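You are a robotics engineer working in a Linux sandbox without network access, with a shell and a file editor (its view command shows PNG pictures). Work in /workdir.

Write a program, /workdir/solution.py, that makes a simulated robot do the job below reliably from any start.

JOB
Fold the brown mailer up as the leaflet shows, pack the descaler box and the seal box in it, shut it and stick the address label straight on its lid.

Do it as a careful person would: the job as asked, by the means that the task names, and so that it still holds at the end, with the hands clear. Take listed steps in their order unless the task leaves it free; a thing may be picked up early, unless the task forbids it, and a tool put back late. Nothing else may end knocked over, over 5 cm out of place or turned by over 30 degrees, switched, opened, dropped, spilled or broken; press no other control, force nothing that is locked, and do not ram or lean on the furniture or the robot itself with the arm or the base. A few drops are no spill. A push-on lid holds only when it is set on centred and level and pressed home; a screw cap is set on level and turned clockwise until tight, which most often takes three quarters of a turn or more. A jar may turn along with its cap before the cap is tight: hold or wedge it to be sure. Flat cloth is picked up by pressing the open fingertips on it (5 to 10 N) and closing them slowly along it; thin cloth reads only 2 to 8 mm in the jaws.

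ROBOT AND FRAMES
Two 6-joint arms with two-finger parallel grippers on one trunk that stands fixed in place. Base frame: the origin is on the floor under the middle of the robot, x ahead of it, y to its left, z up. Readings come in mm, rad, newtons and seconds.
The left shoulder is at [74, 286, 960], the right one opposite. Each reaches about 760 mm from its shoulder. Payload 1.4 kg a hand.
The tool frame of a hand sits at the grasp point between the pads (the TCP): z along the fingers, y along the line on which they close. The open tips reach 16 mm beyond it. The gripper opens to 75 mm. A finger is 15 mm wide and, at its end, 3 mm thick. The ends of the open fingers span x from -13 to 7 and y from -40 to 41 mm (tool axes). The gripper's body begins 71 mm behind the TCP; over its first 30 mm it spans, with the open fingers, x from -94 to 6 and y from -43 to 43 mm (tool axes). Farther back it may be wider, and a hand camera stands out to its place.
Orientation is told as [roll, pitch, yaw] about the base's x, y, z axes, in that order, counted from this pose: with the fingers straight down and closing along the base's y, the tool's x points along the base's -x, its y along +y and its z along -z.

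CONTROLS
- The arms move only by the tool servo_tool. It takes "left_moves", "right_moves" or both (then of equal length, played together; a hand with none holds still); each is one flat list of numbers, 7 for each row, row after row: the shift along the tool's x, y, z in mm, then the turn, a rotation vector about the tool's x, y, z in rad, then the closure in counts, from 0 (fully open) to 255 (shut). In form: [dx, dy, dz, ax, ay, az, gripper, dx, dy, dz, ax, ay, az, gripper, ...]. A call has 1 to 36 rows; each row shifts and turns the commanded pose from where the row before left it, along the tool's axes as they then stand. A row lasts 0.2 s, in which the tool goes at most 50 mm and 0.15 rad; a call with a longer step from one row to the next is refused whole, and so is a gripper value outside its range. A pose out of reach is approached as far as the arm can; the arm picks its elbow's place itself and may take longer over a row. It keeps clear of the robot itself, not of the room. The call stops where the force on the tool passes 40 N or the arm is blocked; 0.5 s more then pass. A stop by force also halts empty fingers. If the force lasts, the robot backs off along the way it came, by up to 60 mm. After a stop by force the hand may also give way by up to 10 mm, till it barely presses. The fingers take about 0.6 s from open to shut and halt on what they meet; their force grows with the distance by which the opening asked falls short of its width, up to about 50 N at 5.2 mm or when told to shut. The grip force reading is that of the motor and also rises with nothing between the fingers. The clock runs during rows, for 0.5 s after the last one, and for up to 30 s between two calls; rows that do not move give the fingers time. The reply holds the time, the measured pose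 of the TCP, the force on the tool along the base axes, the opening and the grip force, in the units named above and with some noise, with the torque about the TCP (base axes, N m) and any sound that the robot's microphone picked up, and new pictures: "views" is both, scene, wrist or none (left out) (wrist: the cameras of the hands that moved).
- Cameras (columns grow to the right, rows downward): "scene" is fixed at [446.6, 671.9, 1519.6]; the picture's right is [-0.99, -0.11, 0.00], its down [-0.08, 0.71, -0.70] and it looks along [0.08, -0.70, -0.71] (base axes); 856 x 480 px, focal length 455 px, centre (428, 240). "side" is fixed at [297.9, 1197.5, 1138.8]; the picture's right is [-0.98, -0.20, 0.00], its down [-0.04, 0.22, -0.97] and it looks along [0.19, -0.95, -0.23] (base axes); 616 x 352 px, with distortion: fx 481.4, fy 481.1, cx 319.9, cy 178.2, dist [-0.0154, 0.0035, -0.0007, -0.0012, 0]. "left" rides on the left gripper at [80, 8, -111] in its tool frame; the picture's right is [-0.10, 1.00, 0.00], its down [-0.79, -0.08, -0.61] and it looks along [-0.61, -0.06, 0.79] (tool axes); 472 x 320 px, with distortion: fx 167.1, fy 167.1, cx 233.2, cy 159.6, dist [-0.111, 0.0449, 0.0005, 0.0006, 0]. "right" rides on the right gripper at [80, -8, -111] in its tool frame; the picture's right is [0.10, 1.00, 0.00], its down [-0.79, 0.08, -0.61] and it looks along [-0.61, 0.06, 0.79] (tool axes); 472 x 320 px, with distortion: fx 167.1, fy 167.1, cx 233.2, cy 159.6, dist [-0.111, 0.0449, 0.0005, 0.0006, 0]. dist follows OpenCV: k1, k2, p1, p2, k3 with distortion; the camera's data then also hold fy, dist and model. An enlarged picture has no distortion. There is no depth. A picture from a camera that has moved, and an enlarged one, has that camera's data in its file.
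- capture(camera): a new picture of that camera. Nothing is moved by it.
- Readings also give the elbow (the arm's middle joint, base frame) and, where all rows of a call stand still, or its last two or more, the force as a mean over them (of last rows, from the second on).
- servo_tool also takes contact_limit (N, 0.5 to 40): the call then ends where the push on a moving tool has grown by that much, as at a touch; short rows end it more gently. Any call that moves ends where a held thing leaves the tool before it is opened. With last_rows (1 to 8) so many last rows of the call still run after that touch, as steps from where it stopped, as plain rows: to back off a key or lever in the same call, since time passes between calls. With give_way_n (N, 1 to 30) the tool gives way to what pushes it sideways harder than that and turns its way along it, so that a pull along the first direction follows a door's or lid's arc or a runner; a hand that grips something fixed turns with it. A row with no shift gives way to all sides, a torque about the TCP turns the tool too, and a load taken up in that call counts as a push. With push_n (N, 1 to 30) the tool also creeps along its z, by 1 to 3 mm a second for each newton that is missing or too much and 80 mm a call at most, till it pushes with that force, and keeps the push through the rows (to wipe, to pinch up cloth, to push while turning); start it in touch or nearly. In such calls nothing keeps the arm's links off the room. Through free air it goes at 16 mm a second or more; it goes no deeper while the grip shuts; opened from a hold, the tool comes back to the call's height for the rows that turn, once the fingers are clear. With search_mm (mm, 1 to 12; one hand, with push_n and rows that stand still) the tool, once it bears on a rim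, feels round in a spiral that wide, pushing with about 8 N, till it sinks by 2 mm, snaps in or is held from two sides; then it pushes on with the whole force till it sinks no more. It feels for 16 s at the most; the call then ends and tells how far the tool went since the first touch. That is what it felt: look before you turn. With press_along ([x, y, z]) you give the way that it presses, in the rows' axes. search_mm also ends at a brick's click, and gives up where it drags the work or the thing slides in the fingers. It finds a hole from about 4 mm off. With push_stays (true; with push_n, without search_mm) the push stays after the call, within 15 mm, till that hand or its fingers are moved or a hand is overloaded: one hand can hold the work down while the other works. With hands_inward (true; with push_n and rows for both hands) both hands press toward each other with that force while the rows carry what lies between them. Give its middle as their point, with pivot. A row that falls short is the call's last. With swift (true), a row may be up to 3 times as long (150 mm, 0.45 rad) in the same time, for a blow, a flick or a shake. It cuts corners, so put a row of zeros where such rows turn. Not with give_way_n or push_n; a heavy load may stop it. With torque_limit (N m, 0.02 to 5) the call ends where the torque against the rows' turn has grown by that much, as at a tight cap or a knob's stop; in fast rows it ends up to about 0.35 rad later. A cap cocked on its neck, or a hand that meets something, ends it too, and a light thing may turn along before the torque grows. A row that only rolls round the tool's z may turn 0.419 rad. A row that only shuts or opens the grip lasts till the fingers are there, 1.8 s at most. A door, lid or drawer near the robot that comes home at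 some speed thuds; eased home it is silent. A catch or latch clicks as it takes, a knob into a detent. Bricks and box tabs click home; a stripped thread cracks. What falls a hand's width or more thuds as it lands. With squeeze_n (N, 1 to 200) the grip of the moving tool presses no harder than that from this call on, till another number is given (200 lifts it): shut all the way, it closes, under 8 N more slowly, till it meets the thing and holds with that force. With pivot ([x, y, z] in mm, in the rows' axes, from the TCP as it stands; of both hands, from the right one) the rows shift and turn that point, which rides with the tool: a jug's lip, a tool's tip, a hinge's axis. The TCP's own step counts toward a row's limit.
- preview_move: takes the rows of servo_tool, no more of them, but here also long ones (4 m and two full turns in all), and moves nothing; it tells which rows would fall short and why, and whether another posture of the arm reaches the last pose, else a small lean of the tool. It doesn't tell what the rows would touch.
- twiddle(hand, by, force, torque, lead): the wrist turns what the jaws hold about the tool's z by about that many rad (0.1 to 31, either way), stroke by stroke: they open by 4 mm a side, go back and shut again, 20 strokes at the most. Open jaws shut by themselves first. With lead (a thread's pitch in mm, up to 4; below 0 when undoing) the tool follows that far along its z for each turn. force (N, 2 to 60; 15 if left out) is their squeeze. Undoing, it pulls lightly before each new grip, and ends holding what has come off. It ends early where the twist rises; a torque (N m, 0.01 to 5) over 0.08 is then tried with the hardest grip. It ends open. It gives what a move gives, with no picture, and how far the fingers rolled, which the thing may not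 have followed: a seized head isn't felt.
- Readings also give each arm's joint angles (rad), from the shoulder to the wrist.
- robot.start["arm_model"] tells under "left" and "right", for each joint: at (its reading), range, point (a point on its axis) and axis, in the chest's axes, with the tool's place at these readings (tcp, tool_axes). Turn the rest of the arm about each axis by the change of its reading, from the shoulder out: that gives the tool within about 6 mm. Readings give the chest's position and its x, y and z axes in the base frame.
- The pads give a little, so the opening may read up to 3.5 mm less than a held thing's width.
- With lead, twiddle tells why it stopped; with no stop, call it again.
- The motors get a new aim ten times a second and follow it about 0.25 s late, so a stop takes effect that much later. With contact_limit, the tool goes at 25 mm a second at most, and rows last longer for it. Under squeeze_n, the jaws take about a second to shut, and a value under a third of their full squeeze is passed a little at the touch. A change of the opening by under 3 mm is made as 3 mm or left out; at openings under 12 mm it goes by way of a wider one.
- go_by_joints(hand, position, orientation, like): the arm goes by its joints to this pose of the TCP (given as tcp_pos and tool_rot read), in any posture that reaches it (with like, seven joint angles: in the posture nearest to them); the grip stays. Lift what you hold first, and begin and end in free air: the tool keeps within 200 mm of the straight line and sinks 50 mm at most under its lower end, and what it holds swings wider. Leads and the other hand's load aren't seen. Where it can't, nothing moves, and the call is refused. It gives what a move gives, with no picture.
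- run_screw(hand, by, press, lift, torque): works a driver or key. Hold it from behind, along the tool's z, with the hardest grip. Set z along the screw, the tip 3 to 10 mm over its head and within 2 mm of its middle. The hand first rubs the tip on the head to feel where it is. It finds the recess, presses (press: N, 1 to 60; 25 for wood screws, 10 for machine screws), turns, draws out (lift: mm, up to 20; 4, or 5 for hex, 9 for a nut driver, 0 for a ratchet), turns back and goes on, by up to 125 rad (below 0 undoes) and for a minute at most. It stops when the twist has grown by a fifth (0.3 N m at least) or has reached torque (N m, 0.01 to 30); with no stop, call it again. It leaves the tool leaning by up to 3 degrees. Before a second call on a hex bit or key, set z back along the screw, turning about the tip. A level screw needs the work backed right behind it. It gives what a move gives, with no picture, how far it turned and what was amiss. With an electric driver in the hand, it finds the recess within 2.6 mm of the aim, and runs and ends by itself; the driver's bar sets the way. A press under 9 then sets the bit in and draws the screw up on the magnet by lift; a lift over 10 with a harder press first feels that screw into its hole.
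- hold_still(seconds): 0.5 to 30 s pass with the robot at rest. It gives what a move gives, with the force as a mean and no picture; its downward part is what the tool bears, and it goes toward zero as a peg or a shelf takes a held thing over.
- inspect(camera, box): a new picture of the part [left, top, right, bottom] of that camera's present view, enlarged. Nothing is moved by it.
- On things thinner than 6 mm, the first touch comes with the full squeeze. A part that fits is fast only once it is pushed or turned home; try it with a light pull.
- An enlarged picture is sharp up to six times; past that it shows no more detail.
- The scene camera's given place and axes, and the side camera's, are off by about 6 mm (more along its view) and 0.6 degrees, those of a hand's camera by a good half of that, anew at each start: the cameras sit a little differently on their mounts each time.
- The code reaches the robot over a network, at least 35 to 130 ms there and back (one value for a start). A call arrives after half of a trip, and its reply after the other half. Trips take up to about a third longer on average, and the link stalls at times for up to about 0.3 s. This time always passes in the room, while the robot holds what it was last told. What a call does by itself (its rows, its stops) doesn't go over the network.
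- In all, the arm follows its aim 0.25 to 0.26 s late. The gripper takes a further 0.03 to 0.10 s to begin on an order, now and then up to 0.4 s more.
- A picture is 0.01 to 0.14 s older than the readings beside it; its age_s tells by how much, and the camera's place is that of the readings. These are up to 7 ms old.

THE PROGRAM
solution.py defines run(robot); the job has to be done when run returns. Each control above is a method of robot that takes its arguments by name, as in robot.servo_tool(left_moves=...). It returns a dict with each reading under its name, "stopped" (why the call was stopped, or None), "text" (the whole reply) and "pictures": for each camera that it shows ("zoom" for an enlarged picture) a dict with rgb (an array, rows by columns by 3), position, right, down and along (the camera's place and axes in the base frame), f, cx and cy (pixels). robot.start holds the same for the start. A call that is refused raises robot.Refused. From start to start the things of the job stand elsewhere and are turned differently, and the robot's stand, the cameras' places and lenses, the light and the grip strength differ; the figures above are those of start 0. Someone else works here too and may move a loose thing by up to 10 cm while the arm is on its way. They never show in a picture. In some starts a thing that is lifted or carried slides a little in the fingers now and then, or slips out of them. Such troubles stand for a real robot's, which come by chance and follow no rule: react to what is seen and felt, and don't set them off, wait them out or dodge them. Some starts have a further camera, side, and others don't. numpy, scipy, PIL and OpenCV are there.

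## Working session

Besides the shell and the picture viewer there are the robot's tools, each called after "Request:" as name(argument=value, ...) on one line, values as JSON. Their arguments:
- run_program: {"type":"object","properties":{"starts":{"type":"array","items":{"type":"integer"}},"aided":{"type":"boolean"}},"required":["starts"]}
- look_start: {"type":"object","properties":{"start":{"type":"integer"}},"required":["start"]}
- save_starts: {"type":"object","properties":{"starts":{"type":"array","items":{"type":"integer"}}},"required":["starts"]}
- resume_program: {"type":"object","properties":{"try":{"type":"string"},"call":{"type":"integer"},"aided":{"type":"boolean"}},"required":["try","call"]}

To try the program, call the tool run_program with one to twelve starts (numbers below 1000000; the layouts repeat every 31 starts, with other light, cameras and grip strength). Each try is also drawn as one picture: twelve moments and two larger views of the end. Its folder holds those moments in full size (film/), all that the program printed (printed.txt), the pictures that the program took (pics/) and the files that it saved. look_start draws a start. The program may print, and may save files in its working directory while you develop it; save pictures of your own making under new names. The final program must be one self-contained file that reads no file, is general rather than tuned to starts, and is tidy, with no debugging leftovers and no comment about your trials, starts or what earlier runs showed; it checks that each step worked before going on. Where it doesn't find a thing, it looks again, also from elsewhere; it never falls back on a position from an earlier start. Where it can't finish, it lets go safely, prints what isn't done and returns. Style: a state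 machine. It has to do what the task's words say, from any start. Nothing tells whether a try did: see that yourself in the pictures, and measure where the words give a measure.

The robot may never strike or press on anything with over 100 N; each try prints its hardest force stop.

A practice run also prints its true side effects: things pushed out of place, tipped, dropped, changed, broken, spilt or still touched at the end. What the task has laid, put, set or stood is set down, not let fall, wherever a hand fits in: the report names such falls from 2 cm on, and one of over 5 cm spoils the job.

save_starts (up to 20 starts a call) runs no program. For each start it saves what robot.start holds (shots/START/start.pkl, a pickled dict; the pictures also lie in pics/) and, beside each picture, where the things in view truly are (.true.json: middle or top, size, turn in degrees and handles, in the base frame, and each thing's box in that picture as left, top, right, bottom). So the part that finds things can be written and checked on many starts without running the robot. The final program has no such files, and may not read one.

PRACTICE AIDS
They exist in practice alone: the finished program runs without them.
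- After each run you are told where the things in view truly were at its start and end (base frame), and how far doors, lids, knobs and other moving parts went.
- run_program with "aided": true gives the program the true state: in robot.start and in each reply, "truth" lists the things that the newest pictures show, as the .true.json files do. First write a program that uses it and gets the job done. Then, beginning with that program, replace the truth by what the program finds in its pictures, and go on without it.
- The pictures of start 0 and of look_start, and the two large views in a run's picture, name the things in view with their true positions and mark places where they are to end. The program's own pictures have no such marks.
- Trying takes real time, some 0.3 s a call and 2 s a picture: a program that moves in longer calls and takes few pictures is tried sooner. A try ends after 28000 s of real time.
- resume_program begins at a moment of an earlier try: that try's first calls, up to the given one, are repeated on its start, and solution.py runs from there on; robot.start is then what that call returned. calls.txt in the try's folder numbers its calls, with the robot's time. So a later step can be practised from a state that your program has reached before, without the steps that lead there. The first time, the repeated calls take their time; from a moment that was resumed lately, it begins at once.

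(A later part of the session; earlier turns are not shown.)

```bash
cd /workdir && cat src/packing.py
```

```text
from folding import *

# ---------------------------------------------------------------- the cartons and the label
# The label's own axes: y from the end that juts out of its feeder to the other end.

DESCALER = Block("descaler box", (90, 50, 20), Camera.blue)
SEALS = Block("seal box", (75, 46, 18), Camera.yellow)
LABEL = Block("address label", (60, 90, 0), Camera.white)
BOARD_TOP, FEEDER_TOP = TABLE + 12, TABLE + 87
TABLE_IS_SURE = 340.0  # nearer to the robot than this, the table may end
FEEDER_OUTLINE = ((56, -19), (56, 93), (-56, 93), (-56, -19))
SEARCH_SPOTS = ((480, -220), (580, -330), (600, -130), (350, -330), (350, -130), (430, 40))
PACKING_PLACES = {DESCALER.name: -31, SEALS.name: 33}
PACKING_LEAN, PACKING_SQUEEZE, NUDGE, LEAST_ROOM = 38, 12, 28.0, -7.0
TIP_CORNER = vec(7, 0, 16)
SHUT_FINGERS = np.array([(x, y * (3 + back / 4), 16 - back) for back in range(0, 30, 2) for x in (7, -7 - 0.8 * back) for y in (-1, 1)])


class Packing(Folding):
    def __init__(self, robot):
        super().__init__(robot)
        self.seen, self.taken_at, self.packed, self.in_hand, self.label_plan = {}, {}, set(), None, None

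    def over_floor(self, point):
        return (abs(self.mailer.place.local(point)[:2]) < (HALF_WIDTH, HALF_DEPTH)).all()

    def top_of(self, thing, point):
        """How high the label lies, or the top of a carton that stands at a point: in the mailer, on the board or on the table."""
        if thing.name == LABEL.name:
            return FEEDER_TOP
        on_board = self.fixtures[1].gaps(np.array([[*point[:2], TABLE, 0]]))[0] < 5
        return thing.size[2] + (TABLE + CARD if self.over_floor(point) else BOARD_TOP if on_board else TABLE)

    def measure(self, thing, stand):
        """Measures a thing near where it is thought to be, if need be from a second side; gives it and the camera, or None."""
        camera = None
        for _ in range(2):
            view = self.lookout("right", thing.place.origin, 250, camera and camera.position)
            camera, (x, y, height) = view.camera, thing.place.origin
            score, found = thing.search(view, vec(x, y) + vec(-1, 1)[:, None] * 110, height, stand)
            ray = found.place.origin - camera.position
            x, y, height = camera.position + ray * (self.top_of(thing, found.place.origin) - camera.position[2]) / ray[2]
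            found, share = fit_thing([view], thing.at(Frame(x, y, found.place.yaw, height)), {}, 10)
            self.note(f"   close {score:.2f} {share:.2f}", found, view)
            if score > 0.55 and score + share > 1.2:
                return found, camera

    def find(self, thing, stand=None):
        """Looks for a carton or the label where it was last seen, and then from one place after another."""
        found = thing.name in self.seen and self.measure(self.seen[thing.name], stand)
        for spot in SEARCH_SPOTS:
            if found:
                break
            height = FEEDER_TOP if stand else BOARD_TOP + thing.size[2]
            score, guess = thing.search(self.lookout("right", vec(*spot, height), 370), spot + vec(-1, 1)[:, None] * (280, 230), height, stand)
            self.note(f"{thing.name} from {spot}: {score:.2f} {guess.place.origin.round()} {guess.place.yaw:.0f}")
            found = score > 0.45 and self.measure(guess, stand)
        if not found:
            raise Trouble(f"the {thing.name} was not found")
        self.seen[thing.name] = found[0]
        return found

    def find_label(self):
        """Finds the label, tells its ends apart by the barcode, and notes where the feeder and the board under it stand."""
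        label, camera = self.find(LABEL, FEEDER_OUTLINE)
        barcode = np.mgrid[-18:19:2, -33:-18:2, :1].reshape(3, -1).T
        place = min((label.place, label.place.moved(0, 0, 180)), key=lambda place: sample(camera.image.min(2), camera.project(place(barcode))).mean())
        self.seen[LABEL.name] = label.at(place)
        self.fixtures = [Block("feeder", (120, 118, 75), place=place.within(0, 38)),
                         Block("board", (160, 340, 12), place=place.within(0, -68, BOARD_TOP - FEEDER_TOP))]

    def as_block(self):
        return Block("mailer", (200, 126, WALL + CARD), place=self.mailer.place.within(0, 0, WALL + CARD))

    def grasping(self, carton, way, gap, rise=0.0):
        """The goal with the fingers astride a carton; the way tells toward which end they lean and how far,
        how far they roll, and how far short of its middle they take it."""
        end, lean, roll, short = way
        place = carton.place.within(0, 0, -carton.size[2], end)
        return Goal(place(2 - short, 0, 2 + rise), place.axes @ about(X, roll) @ leaning(lean, 0, -X), gap, TIP_CORNER)

    def best_grasp(self, carton, blocks):
        """The room that the best way of taking a carton leaves, and that way."""
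        def merit(way):
            room = min(self.room("right", [self.grasping(carton, way, carton.size[1] + 20, rise)], blocks, slack=slack)
                       for rise, slack in ((0, 4), (25, 7), (55, 12), (110, 17)))
            return min(room, 12) - abs(way[1] - PACKING_LEAN) / 4 - abs(way[2]) / 5 - way[3] / 5, way

        return max(merit((end, lean, roll, short)) for end in (0, 180) for roll in (0, -6, 6, -11, 11)
                   for lean, short in ((32, 0), (38, 0), (44, 0), (27, 18), (32, 15), (38, 12)))

    def nudging(self, carton, spot, way, blocks):
        """The goals by which the shut fingertips push a carton a little by a spot of its side, or None where they have no room."""
        spot, way, best = carton.place(spot + (5 - carton.size[2]) * Z), carton.place.axes @ way, (0, None)
        for lean in (0, 15, 30, 42, 52):
            for axes in (about(Z, bearing) @ leaning(lean, 0, vec(*polar(facing), 0))
                         for bearing in range(0, 360 if lean else 90, 20) for facing in (0, 90, 180, 270)):
                fingers = SHUT_FINGERS @ axes.T
                lowest = fingers[:, 2].min()
                lead = (fingers[fingers[:, 2] < lowest + carton.size[2] - 5] @ way).max()
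                start = Goal(spot - (lead + 9) * way - lowest * Z, axes, at=np.zeros(3))
                end = start.shifted((9 + NUDGE) * way)
                path = [start.shifted(60 * unit(Z - axes[:, 2])), start.shifted(26 * Z), start, end, end.shifted(26 * Z - 8 * way)]
                best = max(best, (min(10, self.room("right", path[::-1], blocks)), path), key=lambda pair: pair[0])
                if best[0] == 10:
                    return path
        return best[1]

    def nudges(self, carton, blocks):
        """The pushes that leave a carton clear of other things, away from the table's edge and on the same level:
        where it then lies, the spot that is pushed, and which way."""
        for way, aside in ((way, aside) for way in (X, -X, Y, -Y) for aside in (0, -0.65, 0.65)):
            spot = (aside * np.cross(Z, way) - way) * carton.size / 2
            lever = np.cross(Z, spot)
            spin = NUDGE * (lever @ way) / (carton.size[:2] @ carton.size[:2] / 4 + lever @ lever)
            there = carton.at(carton.place.within(*(NUDGE * way - spin * lever), np.degrees(spin)))
            rims = np.c_[np.vstack(there.lines(6)[4:8]) + 4 * Z, np.zeros(24)]
            if (min(block.gaps(rims).min() for block in blocks) > 2 and there.place.origin[0] > min(TABLE_IS_SURE, carton.place.origin[0] - 10)
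                    and all(self.top_of(carton, there.place(22 * axis)) == there.place.origin[2] for axis in (X, -X, Y, -Y))):
                yield there, spot, way

    def plan_nudge(self, carton, blocks, room):
        """The first of the fewest pushes that bring a carton to where it can be taken with room to spare, or at least with more."""
        places, best = [(carton, None)], (max(room + 3, LEAST_ROOM), None)
        for _ in range(5):
            choices = sorted(((self.best_grasp(there, blocks)[0], here, first, there, spot, way)
                              for here, first in places for there, spot, way in self.nudges(here, blocks)), key=lambda choice: -choice[0])
            places = []
            for room, here, first, there, spot, way in choices:
                new = all(np.linalg.norm(there.place(40 * X) - other.place(40 * X)) > 8 for other, _ in places)
                path = len(places) < 6 and new and self.nudging(here, spot, way, blocks)
                if path:
                    places.append((there, first or path))
                    best = max(best, (room, first or path), key=lambda pair: pair[0])
                if best[0] > 2:
                    return best[1]
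        return best[1]

    def nudge(self, path):
        hands, (above, over, start, end, clear) = self.hands, path
        self.swing("right", above)
        hands.move(right=over)
        hands.settle("right", within=2)
        hands.move(speed=60, right=start)
        hands.settle("right", within=2, tries=2)
        hands.move(speed=40, right=end.but(force=unit(end.point - start.point)))
        hands.settle("right", within=3, tries=2)
        self.show("nudged", "right")
        hands.move(speed=80, right=[clear, clear.shifted(above.point - over.point)])

    def pick(self, carton, way, play=20):
        """Takes a carton and lifts it, unless a last look shows that it has been moved."""
        hands, gap = self.hands, carton.size[1] + play
        self.swing("right", self.grasping(carton, way, gap, 110))
        hands.move(right=self.grasping(carton, way, gap, 45))
        hands.settle("right", within=2)
        view = self.eyes.hand_view("right")
        seen, share = fit_thing([view], carton, {}, 4)
        self.note(f"   before {share:.2f}", seen, view)
        if share < 0.4 or np.linalg.norm(seen.place.origin - carton.place.origin) > 12:
            return hands.move(right=self.grasping(carton, way, gap, 110))
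        goal = self.grasping(seen, way, gap)
        hands.move(speed=100, right=goal.shifted(22 * Z))
        hands.settle("right", within=1.5)
        hands.move(speed=60, right=goal)
        hands.settle("right", within=1.5, tries=2)
        self.show("astride", "right")
        self.close_on("right", goal, carton.size[1] - 6, PACKING_SQUEEZE)
        self.show("closed", "right")
        grip = Goal(*hands["right"].pose(), 0, np.zeros(3))
        ends = seen.place(np.outer((-1, 0, 1), X) * (seen.size[0] / 2 - 18) - 4 * Z)
        hands["right"].load = np.c_[(ends - grip.position) @ grip.axes, np.full(3, 24)]
        self.taken_at["right"], self.in_hand = goal, (carton, way)
        hands.move(speed=100, right=goal.shifted(110 * Z, gap=0))

    def put(self):
        """Lowers the carton that is in hand into the mailer, brings it up against the back wall and sets it down."""
        hands, (carton, (_, lean, _, short)) = self.hands, self.in_hand

        def setting_down():
            spot = PACKING_PLACES[carton.name], HALF_DEPTH + 2 - carton.size[0] / 2
            there = carton.at(self.mailer.place.within(*spot, CARD + carton.size[2], 90))
            return there, self.grasping(there, (0, lean, 0, short), 0), self.mailer.place.axes[:, 1]

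        there, goal, back = setting_down()
        self.swing("right", goal.shifted(110 * Z - 75 * back))
        self.look({"lid": 5})
        there, goal, back = setting_down()
        hands.move(speed=100, right=[goal.shifted(85 * Z - 40 * back), goal.shifted(74 * Z - 19 * back)])
        hands.settle("right", within=1.5)
        self.show("over", "right")
        hands.move(speed=60, right=goal.shifted(28 * Z - 15 * back))
        hands.settle("right", within=1.5, tries=2)
        hands.move(speed=40, right=[goal.shifted(14 * Z - 12 * back), goal.shifted(12 * Z + 2 * back)])
        hands.settle("right", within=2, tries=2)
        self.show("back", "right")
        hands.move(speed=40, dwell=1, right=goal.but(force=-3 * Z))
        self.show("down", "right")
        if hands["right"].point(TIP_CORNER)[2] - goal.point[2] > 10:
            raise Trouble(f"the {carton.name} did not come down on the mailer's floor")
        hands["right"].unload()
        self.seen[carton.name], goal = there, goal.but(gap=carton.size[1] + 7)
        hands.move(dwell=2, right=goal)
        hands.move(speed=100, right=[goal.shifted(30 * Z - 5 * back), goal.shifted(75 * Z - 40 * back), goal.shifted(110 * Z - 85 * back)])

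    def tidy(self, carton):
        """Notes a carton in the mailer as packed if it leaves room for the flap and the wings, and else takes it up again."""
        corners = self.mailer.place.local(carton.place(np.c_[carton.outline, np.zeros(4)]))
        askew = wrap(carton.place.yaw - self.mailer.place.yaw - 90)
        self.note(f"in box u {abs(corners[:, 0]).max():.0f} v {corners[:, 1].min():.0f} askew {askew:.0f}")
        if corners[:, 1].min() > 9 - HALF_DEPTH and abs(corners[:, 0]).max() < WING_HINGE - 6:
            self.packed.add(carton.name)
        elif abs(wrap(askew, 180)) < 25:
            self.pick(carton, (180 * (abs(askew) > 90), 32, 0, -4), 9)
        else:
            raise Trouble(f"the {carton.name} lies askew in the mailer")
        return True

    def fetch(self, carton):
        """Checks a carton that is seen in the mailer; any other it takes, or pushes to where it can be taken.
        Tells whether any of that could be done."""
        carton, _ = self.find(carton)
        if self.over_floor(carton.place.origin):
            self.look({"lid": 5})
            return self.tidy(carton)
        blocks = self.fixtures + [self.as_block()] + [other for other in self.seen.values() if other is not carton]
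        room, way = self.best_grasp(carton, blocks)
        self.note(f"grasp {room:.0f} {way}")
        path = room < 0 and self.plan_nudge(carton, blocks, room)
        if path:
            self.nudge(path)
        elif room > LEAST_ROOM:
            self.pick(carton, way)
        return bool(path) or room > LEAST_ROOM

    def put_back(self):
        """What a hand still carries is set down where it was taken."""
        for side, goal in self.taken_at.items():
            if self.hands[side].loaded:
                self.swing(side, goal.shifted(110 * Z, gap=0))
                self.hands.move(speed=60, dwell=1, **{side: goal.but(gap=0)})
                self.hands[side].unload()
                self.let_go(side, goal.gap)
                self.park(side)

    def holding_label(self, place, way, gap=0.0, along=-28.0, rise=0.0):
        """The goal with the label's free end between the pads. The way tells how far that end is bent up and twisted,
        how far askew the fingers point, and where their flat side faces."""
        bend, twist, askew, flat = way
        forward, aside = polar(askew)
        axes = rotation(np.radians([-bend, np.sign(askew) * twist, 0])) @ tool_axes(vec(aside, forward, 0), flat * vec(-forward, aside, 0))
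        return Goal(place(-8 * aside, along, rise), place.axes @ axes, gap, TIP + 7 * np.sign(flat * askew) * X)

    def peeling(self, place, way):
        """The goals by which the open fingers come to the label, and those by which they then peel it off."""
        grip = self.holding_label(place, way, 30 + way[1] / 2)
        back = -30 * grip.axes[:, 2]
        return ([grip.shifted(1.3 * back + 80 * Z), grip.shifted(1.3 * back), grip],
                [self.holding_label(place, way, 0, along, rise) for along, rise in ((-26, 12), (-20, 28), (-8, 50), (2, 80), (2, 110))])

    def laying(self, place, way):
        """The goals by which the label's far end is laid on the lid, and those by which the fingers then leave it."""
        rise = 0.45 * way[0] + 0.2 * way[1]
        goals = [self.holding_label(place, way, 0, along, rise + more) for along, more in ((-8, 80), (-8, 55), (-8, 36), (-15, 12), (-19, 0))]
        opened = goals[-1].shifted(4 * Z, gap=12 + way[1] / 4)
        away = -45 * opened.axes[:, 2]
        return goals, [opened, opened.shifted(away), opened.shifted(away + 50 * Z)]

    def label_spot(self, turn):
        return self.mailer.place.within(12, 1, WALL + CARD / 2, turn)

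    def plan_label(self, label):
        """Which hand takes the label in which way, and in which way and turn it lays it."""
        box, plans = [self.as_block()], []
        for side in SIGN:
            for askew, flat in ((askew, flat) for askew in range(-90, 91, 10) for flat in (-1, 1) if flat * askew >= -30):
                twists = (0, 12, 24, 36) if abs(askew) > 30 else (0,)
                taken = max((min(12, self.room(side, sum(self.peeling(label.place, way), []), self.fixtures)) - abs(way[0] - 20) / 8 - way[1] / 6, way)
                            for way in ((bend, twist, askew, flat) for bend in (5, 20, 35, 50) for twist in twists))
                if taken[0] > -20:
                    laid = max((min(12, self.room(side, sum(self.laying(self.label_spot(turn), way), []), box + self.fixtures)) - abs(way[0] - 30) / 8 - way[1] / 6, way, turn)
                               for way in ((bend, twist, askew, flat) for bend in (22, 30, 40, 50) for twist in twists) for turn in (0, 180))
                    plans.append((min(taken[0], laid[0]) + (taken[0] + laid[0]) / 10 - abs(askew) / 60, side, taken[1], *laid[1:]))
        if not plans or max(plans)[0] < -12:
            raise Trouble("no hand can both take the label and lay it on the lid")
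        self.note(f"plan {max(plans)}")
        return max(plans)[1:]

    def label_is_on_feeder(self):
        """Whether the scene camera still shows white in the label's place on the dark feeder."""
        place = self.seen[LABEL.name].place
        view = self.eyes.scene_view(place.origin, 90)
        pixels = view.camera.project(place(np.mgrid[-20:21:4, -5:36:4, :1].reshape(3, -1).T))
        pixels = pixels[view.camera.shows(pixels) & (sample(view.hidden, pixels) == 0)]
        white = np.percentile(self.eyes.scene.image.min(2), 99.5)
        self.note(f"feeder {len(pixels)} {sample(view.camera.image.min(2), pixels).sum() / max(1, len(pixels)):.0f} of {white:.0f}")
        return len(pixels) > 20 and sample(view.camera.image.min(2), pixels).mean() > 0.65 * white

    def peel(self):
        """Pinches the label's free end, lifts it off its feeder and brings it over the lid."""
        hands, label = self.hands, self.seen[LABEL.name]
        side, way, *laid = self.plan_label(label)
        self.label_plan = side, *laid
        coming, leaving = self.peeling(label.place, way)
        self.swing(side, coming[0])
        hands.move(speed=100, **{side: coming[1]})
        hands.settle(side, within=1.5)
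        hands.move(speed=50, **{side: coming[2]})
        hands.settle(side, within=1.2)
        self.show("astride", side)
        self.snap(centre=label.place.origin, half=70)
        self.close_on(side, coming[2], -np.inf, 30)
        self.snap(centre=label.place.origin, half=70)
        hands.move(speed=50, **{side: leaving})
        self.snap(centre=label.place.origin + 100 * Z, half=70)
        straight = self.holding_label(label.place, (0, 0, *way[2:]))
        hands[side].load = np.c_[(label.place(np.outer((-15, 5, 20), Y)) - straight.position) @ straight.axes, np.full(3, 32)]
        self.taken_at[side] = coming[2]
        self.swing(side, self.laying(self.label_spot(laid[1]), laid[0])[0][0])

    def hanging_askew(self, side, spot, way):
        """By how many degrees the label that hangs over a spot would come to lie askew, as the other hand's camera sees it."""
        flat, hovering = self.holding_label(spot, (0, 0, *way[2:])), self.laying(spot, way)[0][1]
        place, turn = spot.moved(0, 0, 0), hovering.axes @ flat.axes.T
        place.origin, place.axes = hovering.position + turn @ (spot.origin - flat.position), turn @ spot.axes
        view = self.lookout(OTHER[side], place.origin, 210, facing=place.axes[:, 2] + Z)
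        label, share = fit_thing([view], Sheet(LABEL.name, LABEL.size, place=place), {"rise": 4, "bend": 10, "twist": 8}, 10)
        turn = spot.axes.T @ label.place.axes
        askew = np.degrees(np.arctan2(turn[1, 0] - turn[0, 1], turn[0, 0] + turn[1, 1]))
        self.note(f"   hangs {share:.2f} askew {askew:.1f}", label, view)
        return askew if share > 0.6 else 0.0

    def straighten(self, side, spot, way):
        """Holds the label over a spot and turns it till it hangs straight; gives the goals by which it is then laid."""
        aimed = spot
        for _ in range(3):
            self.hands.move(speed=80, **{side: self.laying(aimed, way)[0][1]})
            self.hands.settle(side, within=1.5)
            askew = self.hanging_askew(side, spot, way)
            self.park(OTHER[side])
            if abs(askew) < 2:
                break
            places = [aimed.within(0, -19, 0, -share * askew).within(0, 19) for share in (1, 0.6, 0.3)]
            aimed = next((place for place in places if all(map(self.hands[side].reaches, sum(self.laying(place, way), [])))), aimed)
        return self.laying(aimed, way)

    def stick(self):
        """The label's far end is laid on the lid and pinned by the other hand; the fingers then slide off its glue."""
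        side, way, turn = self.label_plan
        self.look({"lid": 3})
        hands, other, spot = self.hands, OTHER[side], self.label_spot(turn)
        self.swing(side, self.laying(spot, way)[0][0])
        coming, leaving = self.straighten(side, spot, way)
        self.snap(centre=spot.origin, half=80)
        hands.track(side, coming[2:], speed=30)
        self.show("laid", side)
        self.snap(centre=spot.origin, half=80)
        hands[side].unload()
        things = np.vstack([hands[side].spheres(hands[side].joints_for(goal), goal.gap) for goal in leaving[:2]])

        def merit(lean, axes):
            goal = touching(spot(0, 33, 0), axes, -Z)
            return min(25, self.room(other, [goal, goal.shifted(90 * unit(Z - axes[:, 2]))], self.fixtures, things)) - lean / 10, axes

        _, axes = max((merit(lean, about(Z, bearing) @ leaning(lean, 0, vec(*polar(facing), 0)))
                       for lean in (0, 15, 30, 45) for bearing in range(0, 360, 30) for facing in (0, 90, 180, 270)), key=lambda pair: pair[0])
        self.pin(other, spot(0, 33, 0), axes, force=6)
        self.show("pinned", side, other)
        self.snap(centre=spot.origin, half=80)
        hands.move(dwell=3, **{side: leaving[0]})
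        hands.move(speed=30, **{side: leaving[1]})
        self.snap(centre=spot.origin, half=80)
        self.lift_off(other)
        self.park(other)
        hands.move(**{side: leaving[2]})
        self.park(side)

    def label_on_lid(self):
        """Where the label lies on the lid, or None."""
        spot, camera = self.label_spot(self.label_plan[2]), None
        for _ in range(2):
            view = self.lookout("left", spot.origin, 230, camera and camera.position)
            score, label = LABEL.search(view, spot.origin[:2] + vec(-1, 1)[:, None] * 60, spot.origin[2])
            (label, share), camera = fit_thing([view], label, {}, 6), view.camera
            self.note(f"   on lid {score:.2f} {share:.2f} askew {wrap(label.place.yaw - spot.yaw, 180):.1f}", label, view)
            if score > 0.5 and share > 0.4:
                return Frame(*label.place.origin[:2], spot.yaw + wrap(label.place.yaw - spot.yaw, 180), spot.origin[2])

    def dab(self, place):
        """Presses the label on with both fingertips, from its pinned end to the other and from its middle outward."""
        hands, axes = self.hands, place.axes @ leaning(0, 0, Y * np.sign(-place.axes[0, 1]))
        self.swing("left", Goal(place(0, 38, 70), axes, 8))
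        for gap in (8, 30, 50):
            dabs = [Goal(place(0, along, 0), axes, gap) for along in np.linspace(38, -38, 7)]
            hands.move(left=dabs[0].shifted(14 * Z))
            hands.settle("left", within=1.5)
            for goal in dabs:
                pressed, clear = goal.but(force=-8 * Z), goal.shifted(12 * Z)
                hands.move(speed=60, left=[clear, goal.shifted(3 * Z), pressed, pressed, pressed, goal, clear, clear])
            self.show(f"dabbed {gap}", "left")
        self.lift_off("left", 70 * Z)
```

```bash
cd /workdir && cat src/skills.py src/mailer.py
```

```text
from seeing import *

# ---------------------------------------------------------------- what both hands know how to do

CREASE_MOMENT = 0.9  # N mm for each mm of a crease's length
LEAFLET_FOOT = vec(660, -10)  # the leaflet's easel takes up the table beyond this corner
U, V = X, Y
OTHER = {"left": "right", "right": "left"}
DETOURS = sorted((vec(aside, -lift, fold, lift - fold, 0, 0) for aside in (0, 0.3, 0.6) for lift in (0, 0.15, 0.3, 0.5, 0.75)
                  for fold in (0, 0.35, -0.3)), key=np.linalg.norm)


def leaning(along_u, along_v, flat_side):
    """Axes of a hand whose fingers point down and by so many degrees along u and v."""
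    return tool_axes(vec(np.tan(np.radians(along_u)), np.tan(np.radians(along_v)), -1), flat_side)


def touching(point, axes, direction, gap=0.0, force=0.0, finger=None):
    """The goal in which the foremost part of the fingertips, or of the one on that side, meets a point and pushes."""
    sides = (-1, 1) if finger is None else (np.sign(axes[:, 1] @ finger),)
    corners = np.array([(x, s * (gap / 2 + y), TIP[2]) for x in (-7, 7) for s in sides for y in (0, 3)])
    lead = corners @ axes.T @ direction
    weights = np.exp(lead - lead.max())
    return Goal(point, axes, gap, weights @ corners / weights.sum(), force * direction)


class Skills:
    def __init__(self, robot):
        self.hands = Hands(robot)
        self.eyes = Eyes(self.hands)
        self.mailer, self.held, self.at_work, self.fixtures, self.calibrated = None, None, (), [], False
        self.parking = {side: min((vec(-SIGN[side] * heading, 0.0, 1.65, 1.35, np.pi / 2, 0) for heading in (0.8, 1.2, 1.6, 2.0)),
                                  key=lambda joints: self.eyes.share_hidden(arm_spheres(side, joints, OPEN))) for side in SIGN}

    def clearance(self, side, joints, gap, things):
        """The least distance of an arm from the robot, the table, the things on the board and the spheres given."""
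        spheres = self.hands[side].spheres(joints, gap)
        beside_board = np.hypot(np.maximum(spheres[:, 1] - 30, 0), np.maximum(spheres[:, 2] - TABLE - 90, 0))
        return min(gap_to_trunk(spheres), gap_between(spheres, things),
                   (np.minimum(spheres[:, 2] - TABLE, beside_board) - spheres[:, 3]).min())

    def in_the_way(self, side):
        return np.vstack([self.hands[OTHER[side]].spheres()] + ([self.mailer.spheres()] if self.mailer else []))

    def room(self, side, goals, blocks=(), things=None, slack=0.0):
        """The least room of an arm in any of the goals: to the robot, table, blocks and spheres,
        and, with some slack if given, to its own limits, at 100 mm a radian."""
        arm, least = self.hands[side], np.inf
        for goal in goals:
            joints = arm.joints_for(goal)
            miss = np.linalg.norm(arm.goal_at(joints).position - goal.position)
            least = min(least, 100 * min(joint_room(joints) - 0.06, np.sin(joints[4]) - 0.15) - miss + slack)
            if least < -12:
                break
            spheres = arm.spheres(joints, goal.gap)
            thick = spheres[spheres[:, 3] > 11]
            before_leaflet = np.maximum(LEAFLET_FOOT[0] + (thick[:, 2] - TABLE) / 2 - thick[:, 0], LEAFLET_FOOT[1] - thick[:, 1])
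            least = min(least, gap_to_trunk(spheres) - 10, (np.minimum(thick[:, 2] - TABLE, before_leaflet) - thick[:, 3]).min(),
                        np.inf if things is None else gap_between(spheres, things) - 10,
                        *(block.gaps(thick).min() for block in blocks))
        return least

    def lookout(self, side, target, distance, unlike=None, facing=Z):
        """Takes a hand to where its camera sees a point past the other arm, best from above or from where it faces,
        if told so from another side than before, and gives that view; where it cannot get, the scene camera has to do."""
        ray, things, choices = about(Y, -12) @ Z, self.in_the_way(side), []
        other = self.hands[OTHER[side]]
        other = arm_spheres(other.side, other.joints, other.gap)
        for slant, bearing in [(0, 0)] + [(slant, bearing) for slant in (15, 30, 45) for bearing in range(0, 360, 45)]:
            tilt = about(vec(*polar(bearing), 0), slant)
            sight = np.linspace((*target, 40), (*target + distance * tilt[:, 2], 0), 12)
            novelty = 0 if unlike is None else min(30, angle_between(tilt[:, 2], unlike - target))
            worth = novelty / 2 - angle_between(tilt[:, 2], facing) / 3 + min(0, gap_between(sight, other)) / 2
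            for heading in range(0, 360, 30):
                axes = tilt @ tool_axes(-Z, vec(*polar(heading), 0)) @ about(Y, 12)
                goal = Goal(target - distance * axes @ ray, axes, OPEN, CAMERA_PLACE[side])
                room = self.room(side, [goal])
                if room > 5:
                    room = min(room, self.clearance(side, self.hands[side].joints_for(goal), OPEN, things) - 15)
                choices.append((min(room, 25) + worth - 100 * (room < 5), goal))
        merit, goal = max(choices, key=lambda choice: choice[0])
        if merit < -50:
            self.park(side)
            return self.eyes.scene_view(target, distance)
        self.swing(side, goal.held_at(TIP))
        self.hands.wait()
        return self.eyes.hand_view(side)

    def route(self, side, start, end, gap):
        """The joint angles on the least detour that keeps an arm clear between two postures, after the room that it has to spare."""
        travel = np.linalg.norm(np.diff([arm_points(side, q)[0] for q in np.linspace(start, end, 7)], axis=0), axis=1).sum()
        fineness = 1 + int(travel / 300)
        things, share, best = self.in_the_way(side), np.linspace(0, 1, 12 * fineness + 1), (-np.inf, None)
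        first, last = (self.clearance(side, joints, gap, things) for joints in (start, end))
        wanted = np.minimum(20, np.minimum(first + 60 * share, last + 60 * (1 - share)) - 3)
        for detour in DETOURS:
            path = start + np.outer(share, end - start) + np.outer(np.sin(np.pi * share), detour * [-SIGN[side], 1, 1, 1, 1, 1])
            path[1:-1] = np.clip(path[1:-1], JOINT_LOW + 0.08, JOINT_HIGH - 0.08)
            spare, step = np.inf, fineness * (2 if abs(end - start).max() < 0.9 else 1)
            for joints, room in zip(path, wanted):
                if spare > best[0]:
                    spare = min(spare, self.clearance(side, joints, gap, things) - room)
            best = max(best, (spare, list(path[step::step])), key=lambda pair: pair[0])
            if spare >= 0:
                break
        return best

    def swing(self, side, goal):
        """Takes a hand through free air by its joints; where no way is clear, by way of a place high above either end or of its place of rest."""
        arm, gap = self.hands[side], max(self.hands[side].gap, goal.gap)
        if arm.adrift:
            self.hands.anchor(side)
        start, end = arm.joints_for(arm.goal), arm.joints_for(goal)
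        spare, path = self.route(side, start, end, gap)
        above = [there.shifted(rise * Z) for there in (arm.goal, goal) for rise in (90, 180)]
        for between in [self.parking[side]] + [arm.joints_for(there) for there in above if self.room(side, [there]) > 0]:
            if spare < -3:
                legs = self.route(side, start, between, gap), self.route(side, between, end, gap)
                if min(legs[0][0], legs[1][0]) > spare + 3:
                    spare, path = min(legs[0][0], legs[1][0]), legs[0][1] + legs[1][1]
        self.note(f"swing {side} spare {spare:.0f} {len(path)}" * int(spare < 0))
        arm.trim = np.zeros(6)
        self.hands.move(speed=240, turn=42, **{side: [arm.goal_at(joints, gap=goal.gap) for joints in path[:-1]] + [goal]})

    def park(self, *sides):
        for side in sides:
            if not self.parked(side):
                self.swing(side, self.hands[side].goal_at(self.parking[side], gap=0 if self.hands[side].loaded else OPEN))

    def parked(self, side):
        return abs(self.hands[side].joints - self.parking[side]).max() < 0.2

    def look(self, doubts=(), drift=8.0, least=0.2):
        """Measures where the mailer lies, and the creases in doubt, with every camera that may see it."""
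        views = [self.eyes.scene_view(self.mailer.place(0, 30, 0), 300)] + [self.eyes.hand_view(side) for side in SIGN if not self.parked(side)]
        for fixture in self.fixtures:  # the board is as brown as the mailer
            views[0].hidden |= silhouette(fixture, views[0].camera, 1.0)
        mailer, share = fit_thing(views, self.mailer, dict(doubts), drift)
        self.note_look(views, mailer, share, doubts)
        if share < least:
            raise Trouble("the mailer does not look as it should")
        self.mailer = mailer
        if self.held:
            self.note_hold(*self.held[:2])

    def lies_at(self, spot, within):
        return np.linalg.norm(self.mailer.place.origin - spot.origin) < within

    def note_hold(self, side, spot):
        """Notes where a spot of the floor, and the mailer's heading, lie in the hand that holds it."""
        position, axes = self.hands[side].pose()
        self.held = side, spot, (self.mailer.place(spot) - position) @ axes, self.mailer.place.axes[:, 0] @ axes

    def follow(self):
        """Takes the mailer's place from the hand that holds it."""
        side, spot, point, heading = self.held
        position, axes = self.hands[side].pose()
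        yaw = self.mailer.place.yaw + wrap(np.degrees(np.arctan2(*(axes @ heading)[1::-1])) - self.mailer.place.yaw)
        self.mailer.place = Frame(*(position + axes @ point - about(Z, yaw) @ spot)[:2], yaw)

    def pin(self, side, point, axes, force=14.0, way=None):
        """Presses the fingertips down on a point; they come from above and behind, or the way given."""
        hands, goal = self.hands, touching(point, axes, -Z, force=force)
        free = goal.but(force=(0, 0, 0))
        self.swing(side, free.shifted(90 * unit(Z - axes[:, 2]) if way is None else way))
        hands.move(speed=100, **{side: free.shifted(6 * Z)})
        hands.settle(side, within=2)
        hands.move(speed=25, **{side: goal.but(force=-1.5 * Z)})
        self.bear_down(side, goal)

    def bear_down(self, side, goal):
        """Presses with a hand that is in touch; where its arm counts as blocked by that, a little softer or harder."""
        for share in (1, 0.85, 1.15, 0.7):
            self.hands.move(speed=80, **{side: goal.but(force=share * goal.force)})
            if self.hands[side].goal.force.any():
                break

    def drag(self, side, target):
        """Draws the mailer along with the hand that pins it."""
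        arm, place = self.hands[side], self.mailer.place
        pinned = arm.goal.shifted(target - place.origin)
        self.hands.move(speed=80, **{side: [arm.goal.but(force=-6 * Z), pinned.but(force=2.6 * unit(target - place.origin) - 6 * Z)]})
        self.hands.settle(side, pressed=[Z], within=2)
        self.hands.move(**{side: pinned})
        self.mailer.place = Frame(*target[:2], place.yaw)

    def lift_off(self, side, way=None):
        """Takes the strain off an arm, sideways first, and draws the hand back."""
        arm = self.hands[side]
        free = Goal(*arm.pose(), arm.goal.gap, np.zeros(3)).held_at(arm.goal.at)
        way = 90 * unit(Z - free.axes[:, 2]) if way is None else way
        arm.trim = np.zeros(6)
        self.hands.move(speed=100, **{side: [free.but(force=Z * min(0, arm.goal.force[2]))] * 2 + [free, free.shifted(way)]})

    def let_go(self, side, gap=36, way=None):
        """Takes the strain off an arm, opens its fingers and draws it back: the way given, or else up and away."""
        arm = self.hands[side]
        free = Goal(*arm.pose(), arm.goal.gap, np.zeros(3))
        other = self.hands[OTHER[side]].spheres()
        least = min(20, gap_between(arm.spheres(), other))

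        def clear(way):
            return all(arm.reaches(goal) and gap_between(arm.spheres(arm.joints_for(goal)), other) > least - 3
                       for goal in (free.shifted(way / 3), free.shifted(way)))

        if way is None:
            ways = [78 * unit(Z - free.axes[:, 2]), -70 * free.axes[:, 2], 70 * Z, 60 * unit(SHOULDER[side] + 300 * Z - free.point)]
            way = next(filter(clear, ways), 0 * Z)
        arm.trim, arm.holding = np.zeros(6), arm.loaded
        self.hands.move(speed=80, **{side: free})
        self.hands.move(dwell=2, **{side: free.but(gap=gap)})
        self.hands.move(**{side: free.shifted(way, gap=gap)})

    def release(self):
        """The hand that holds the mailer lets it go."""
        held, self.held = self.held, None
        if held:
            self.let_go(held[0])

    def clear_hands(self):
        """Both hands let go of the mailer and go to rest; what one carries, it keeps."""
        for side, arm in self.hands.arms.items():
            if not self.parked(side) and not (self.held and self.held[0] == side):
                self.let_go(side, 0 if arm.loaded else min(OPEN, arm.gap + 24))
        self.release()
        self.park("left", "right")

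    def scoop(self, side, panel, edge, axes, degrees, push, gap=OPEN, follow=1.0, curl=0.0):
        """Lifts a panel off the table: the pad of one open finger presses against its edge and rises with it."""
        hands, place = self.hands, self.mailer.place
        _, hinge, outward, _ = PANELS[panel]
        hinge = place(*(vec(*edge) - outward[:2] * ((vec(*edge) - hinge) @ outward[:2])), CARD / 2)
        outward = place.axes @ outward
        lowest = touching(hinge, axes, -Z, gap).at
        at = vec(lowest[0], np.sign(axes[:, 1] @ outward) * gap / 2, TIP[2])
        goal = Goal(place(*edge, max(0, (axes @ (at - lowest))[2])), axes, gap, at)
        beside = goal.shifted(7 * outward)
        self.swing(side, beside.shifted(60 * unit(Z - axes[:, 2])))
        hands.move(speed=100, **{side: beside.shifted(8 * Z)})
        hands.settle(side, within=1.5)
        hands.move(speed=40, **{side: [beside.but(force=-3 * Z), goal.but(force=-3 * Z - push * outward)]})
        self.show("on edge", side)
        lift, crease = CREASE_MOMENT * crease_length(panel) / np.linalg.norm(goal.point - hinge), np.cross(outward, Z)
        path = []
        for angle in np.linspace(0, degrees, 7)[1:]:
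            turn = about(crease, angle)
            point = hinge + turn @ (goal.point - hinge) * (1 - curl * (angle / degrees) ** 2)
            force = turn @ ((1 + lift * min(1, angle / 15)) * Z - push * outward)
            path.append(goal.but(point=point, axes=about(crease, follow * angle) @ axes, force=force))
        hands.move(speed=200, turn=42, **{side: path})
        self.show("scooped", side)
        eased = hands[side].goal.but(force=(0, 0, 0))
        hands.move(speed=60, **{side: [eased, eased.shifted(turn @ (25 * outward + 10 * Z))]})

    def pushing(self, panel, spot, axes, angle, gap=0.0, off=0.0, finger=None):
        """The goal in which the fingertips hold a panel at an angle by a spot on its underside, or stand off from it."""
        _, hinge, outward, _ = PANELS[panel]
        turn, shift = Mailer(self.mailer.place, {**self.mailer.angles, panel: angle}).poses()[panel]
        force = 0.0 if off else CREASE_MOMENT * crease_length(panel) / ((vec(*spot) - hinge) @ outward[:2])
        return touching(turn @ vec(*spot, -off) + shift, axes, turn[:, 2], gap, force, finger)

    def calibration_goals(self, side, count):
        """Postures, as unlike each other as can be, from which the hand's camera sees the blank."""
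        arm, place, choices = self.hands[side], self.mailer.place, []
        dice = np.random.default_rng(0)
        for _ in range(100000):
            if len(choices) == 150:
                break
            point = place(dice.uniform(-170, 130), dice.uniform(-170, 200), dice.uniform(45, 130))
            axes = rotation(vec(dice.uniform(-0.9, 0.9), dice.uniform(-0.8, 0.3), 0)) @ about(Z, dice.uniform(-150, 150)) @ tool_axes(-Z, -X)
            goal = Goal(point, axes, OPEN)
            eye, look = goal.position + axes @ CAMERA_PLACE[side], axes @ CAMERA_AXES[side][:, 2]
            if look[2] > -0.55 or np.linalg.norm(eye + look * (TABLE - eye[2]) / look[2] - place(0, 50, 0)) > 150:
                continue
            joints = arm.joints_for(goal)
            spheres = arm_spheres(side, joints, OPEN)
            floor = TABLE + np.where(spheres[:, 1] < 90, 115, 35)
            if joint_room(joints) > 0.15 and gap_to_trunk(spheres) > 30 and (spheres[:, 2] - spheres[:, 3] > floor).all():
                choices.append((joints, goal))
        weight = vec(2, 1.5, 1, 1, 1.3, 0.5)
        chosen = [min(choices, key=lambda choice: abs(choice[0][4] - np.pi / 2) + abs(choice[0][5]) - 2 * joint_room(choice[0]))]
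        while len(chosen) < count:
            chosen.append(max(choices, key=lambda choice: min(np.linalg.norm((choice[0] - c[0]) * weight) for c in chosen)))
        return [chosen[0][1]] + [goal for _, goal in sorted(chosen[1:], key=lambda choice: choice[0][5])]

    def calibrate(self):
        """Measures the arms' and the cameras' errors against the flat blank."""
        hands, eyes = self.hands, self.eyes
        eyes.scene_error = np.zeros(6), eyes.scene.position
        for side in SIGN:
            hands[side].errors = np.zeros_like(hands[side].errors)
        scene = eyes.scene_view(self.mailer.place(0, 70, 0), 330)
        in_scene, _ = find_blank(scene.camera)
        place, sightings, mounts = in_scene, [], {}
        self.mailer = Mailer(place)
        for side in SIGN:
            arm, shots = hands[side], []
            goals = self.calibration_goals(side, 11)
            for goal in goals:
                self.swing(side, goal)
                hands.wait()
                camera = eyes.picture(side)
                shots.append((camera, joints_of_picture(arm, camera)))
            self.park(side)
            brightest = shots[0][0].placed(np.zeros(3), np.eye(3))
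            brightest.image = np.percentile([camera.image for camera, _ in shots], 75, axis=0)
            mounts[side] = fit_mount(side, brightest)
            if mounts[side] is None:
                raise Trouble(f"the {side} hand's fingers were not seen")
            hidden = hand_mask(in_hand(brightest, side, mounts[side]), OPEN)
            for camera, joints in shots:
                pivot = arm.pose_at(joints, arm.errors)[0]
                found = locate_camera(true_camera(arm, camera, joints, arm.errors), place, hidden, pivot)
                if found:
                    seen = found[0].placed(place.local(found[0].position), place.axes.T @ found[0].axes)
                    sightings.append((side, joints, place.local(pivot), seen, found[1]))
                    place, misses = fit_arms(hands, sightings, mounts, place)
            if sum(sighting[0] == side for sighting in sightings) < 7 or np.median(misses) > 2.5:
                raise Trouble(f"the {side} arm could not be measured against the blank")
        pivot, (after, _) = in_scene.origin, find_blank(eyes.scene_view(in_scene(0, 70, 0), 330).camera)
        if np.linalg.norm(after.origin - pivot) > 6 or abs(after.yaw - in_scene.yaw) > 2:
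            raise Trouble("the mailer was moved while the arms were measured")
        rough = np.r_[place.origin - pivot, 0, 0, np.radians(place.yaw - in_scene.yaw)]
        points, ways = blank_outline()
        moved = scene.camera.moved(rough, pivot)
        fit = fit_camera(moved, moved.warmth(), place(points), ways @ place.axes.T, place.origin,
                         vec(3, 3, 10, 0.012, 0.012, 0.005), (6, 4, 3, 2), scene.hidden | moved.dark(2))
        true, given = moved.moved(fit[0], place.origin), eyes.scene
        eyes.scene_error = np.r_[true.position - given.position, rotation_vector(true.axes @ scene.camera.axes.T @ rotation(eyes.scene_error[0][3:]))], given.position
        self.mailer, self.calibrated = Mailer(place), True
from geometry import *

# ---------------------------------------------------------------- the mailer
# Its own axes: u to its right, v toward its lid, from the middle of its floor.

CARD = 3.0
WALL = 63.0
HALF_DEPTH, HALF_WIDTH, EAR_HINGE, WING_HINGE = 61.5, 98.3, 94.8, 87.0
LID_HINGE, FLAP_HINGE, FLAP_EDGE, SIDE_EDGE = 124.4, 244.6, 303.0, 230.3
SIGN = {"left": -1, "right": 1}


def symmetric(half):
    return half + [(-u, v) for u, v in half[::-1]]


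def panel_table():
    """name: (parent, a point of the hinge, the way in which the panel lies from it, corners)"""
    ear = [(EAR_HINGE, 64.5), (149, 64.5), (153, 68.5), (153, 106), (129, 120), (EAR_HINGE, 122)]
    wing = [(WING_HINGE, 128), (100, 131), (115, 140), (130, 158), (142, 178), (142, 220), (WING_HINGE, 238)]
    panels = {
        "floor": (None, (0, 0), Y, symmetric([(HALF_WIDTH, -HALF_DEPTH), (HALF_WIDTH, HALF_DEPTH)])),
        "front": ("floor", (0, -HALF_DEPTH), -Y, symmetric([(95, -LID_HINGE), (95, -HALF_DEPTH)])),
        "back": ("floor", (0, HALF_DEPTH), Y, symmetric([(95, HALF_DEPTH), (95, LID_HINGE)])),
        "lid": ("back", (0, LID_HINGE), Y, symmetric([(88, LID_HINGE), (88, FLAP_HINGE)])),
        "flap": ("lid", (0, FLAP_HINGE), Y, symmetric([(83, FLAP_HINGE), (83, 283), (77, 297), (63, FLAP_EDGE)])),
    }
    for side, s in SIGN.items():
        for name, parent, hinge, corners in (
                ("front ear", "front", EAR_HINGE, [(u, -v) for u, v in ear[::-1]]),
                ("back ear", "back", EAR_HINGE, ear),
                ("wing", "lid", WING_HINGE, wing),
                ("outer", "floor", HALF_WIDTH, [(HALF_WIDTH, -63), (161.4, -63), (161.4, 63), (HALF_WIDTH, 63)]),
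                ("rim", f"{side} outer", 161.4, [(161.4, -59), (168.2, -59), (168.2, 59), (161.4, 59)]),
                ("inner", f"{side} rim", 168.2, [(168.2, -59), (230, -56), (230, 56), (168.2, 59)])):
            panels[f"{side} {name}"] = parent, (s * hinge, 0), s * X, [(s * u, v) for u, v in corners[::s]]
    return panels


PANELS = panel_table()


def crease_length(panel):
    _, _, outward, corners = PANELS[panel]
    return np.ptp(np.array(corners) @ np.cross(outward, Z)[:2])


def panel_poses(angles):
    """For each panel the turn and shift that take its points from the flat blank to the folded mailer."""
    poses = {}
    for name, (parent, hinge, outward, _) in PANELS.items():
        turn, shift = poses.get(parent, (np.eye(3), np.zeros(3)))
        fold, pivot = about(np.cross(outward, Z), angles.get(name, 0.0)), vec(*hinge, CARD / 2)
        poses[name] = turn @ fold, shift + turn @ (pivot - fold @ pivot)
    return poses


def blank_outline(step=3.0):
    """Points on the flat blank's upper edge, and the way along the edge (card on the left) at each."""
    lines = [[(11, -124.4), (95, -124.4)], [(95, -122), (129, -120), (153, -106), (153, -68.5)],
             [(168.2, -59), (230, -56), (230, -48)], [(230, -17), (230, 17)], [(230, 48), (230, 56), (168.2, 59)],
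             [(153, 68.5), (153, 106), (129, 120), (105, 121.4)], [(115, 140), (130, 158), (142, 178), (142, 220), (90, 237)],
             [(83, 247), (83, 283), (77, 297), (63, 303), (0, 303)]]
    points, ways = [], []
    for line in lines + [[(-u, v) for u, v in line[::-1]] for line in lines]:
        for a, b in zip(line, line[1:]):
            a, b = vec(*a, CARD), vec(*b, CARD)
            count = max(1, int(np.linalg.norm(b - a) / step))
            points += [a + (b - a) * (i + 0.5) / count for i in range(count)]
            ways += [unit(b - a)] * count
    return np.array(points), np.array(ways)
```

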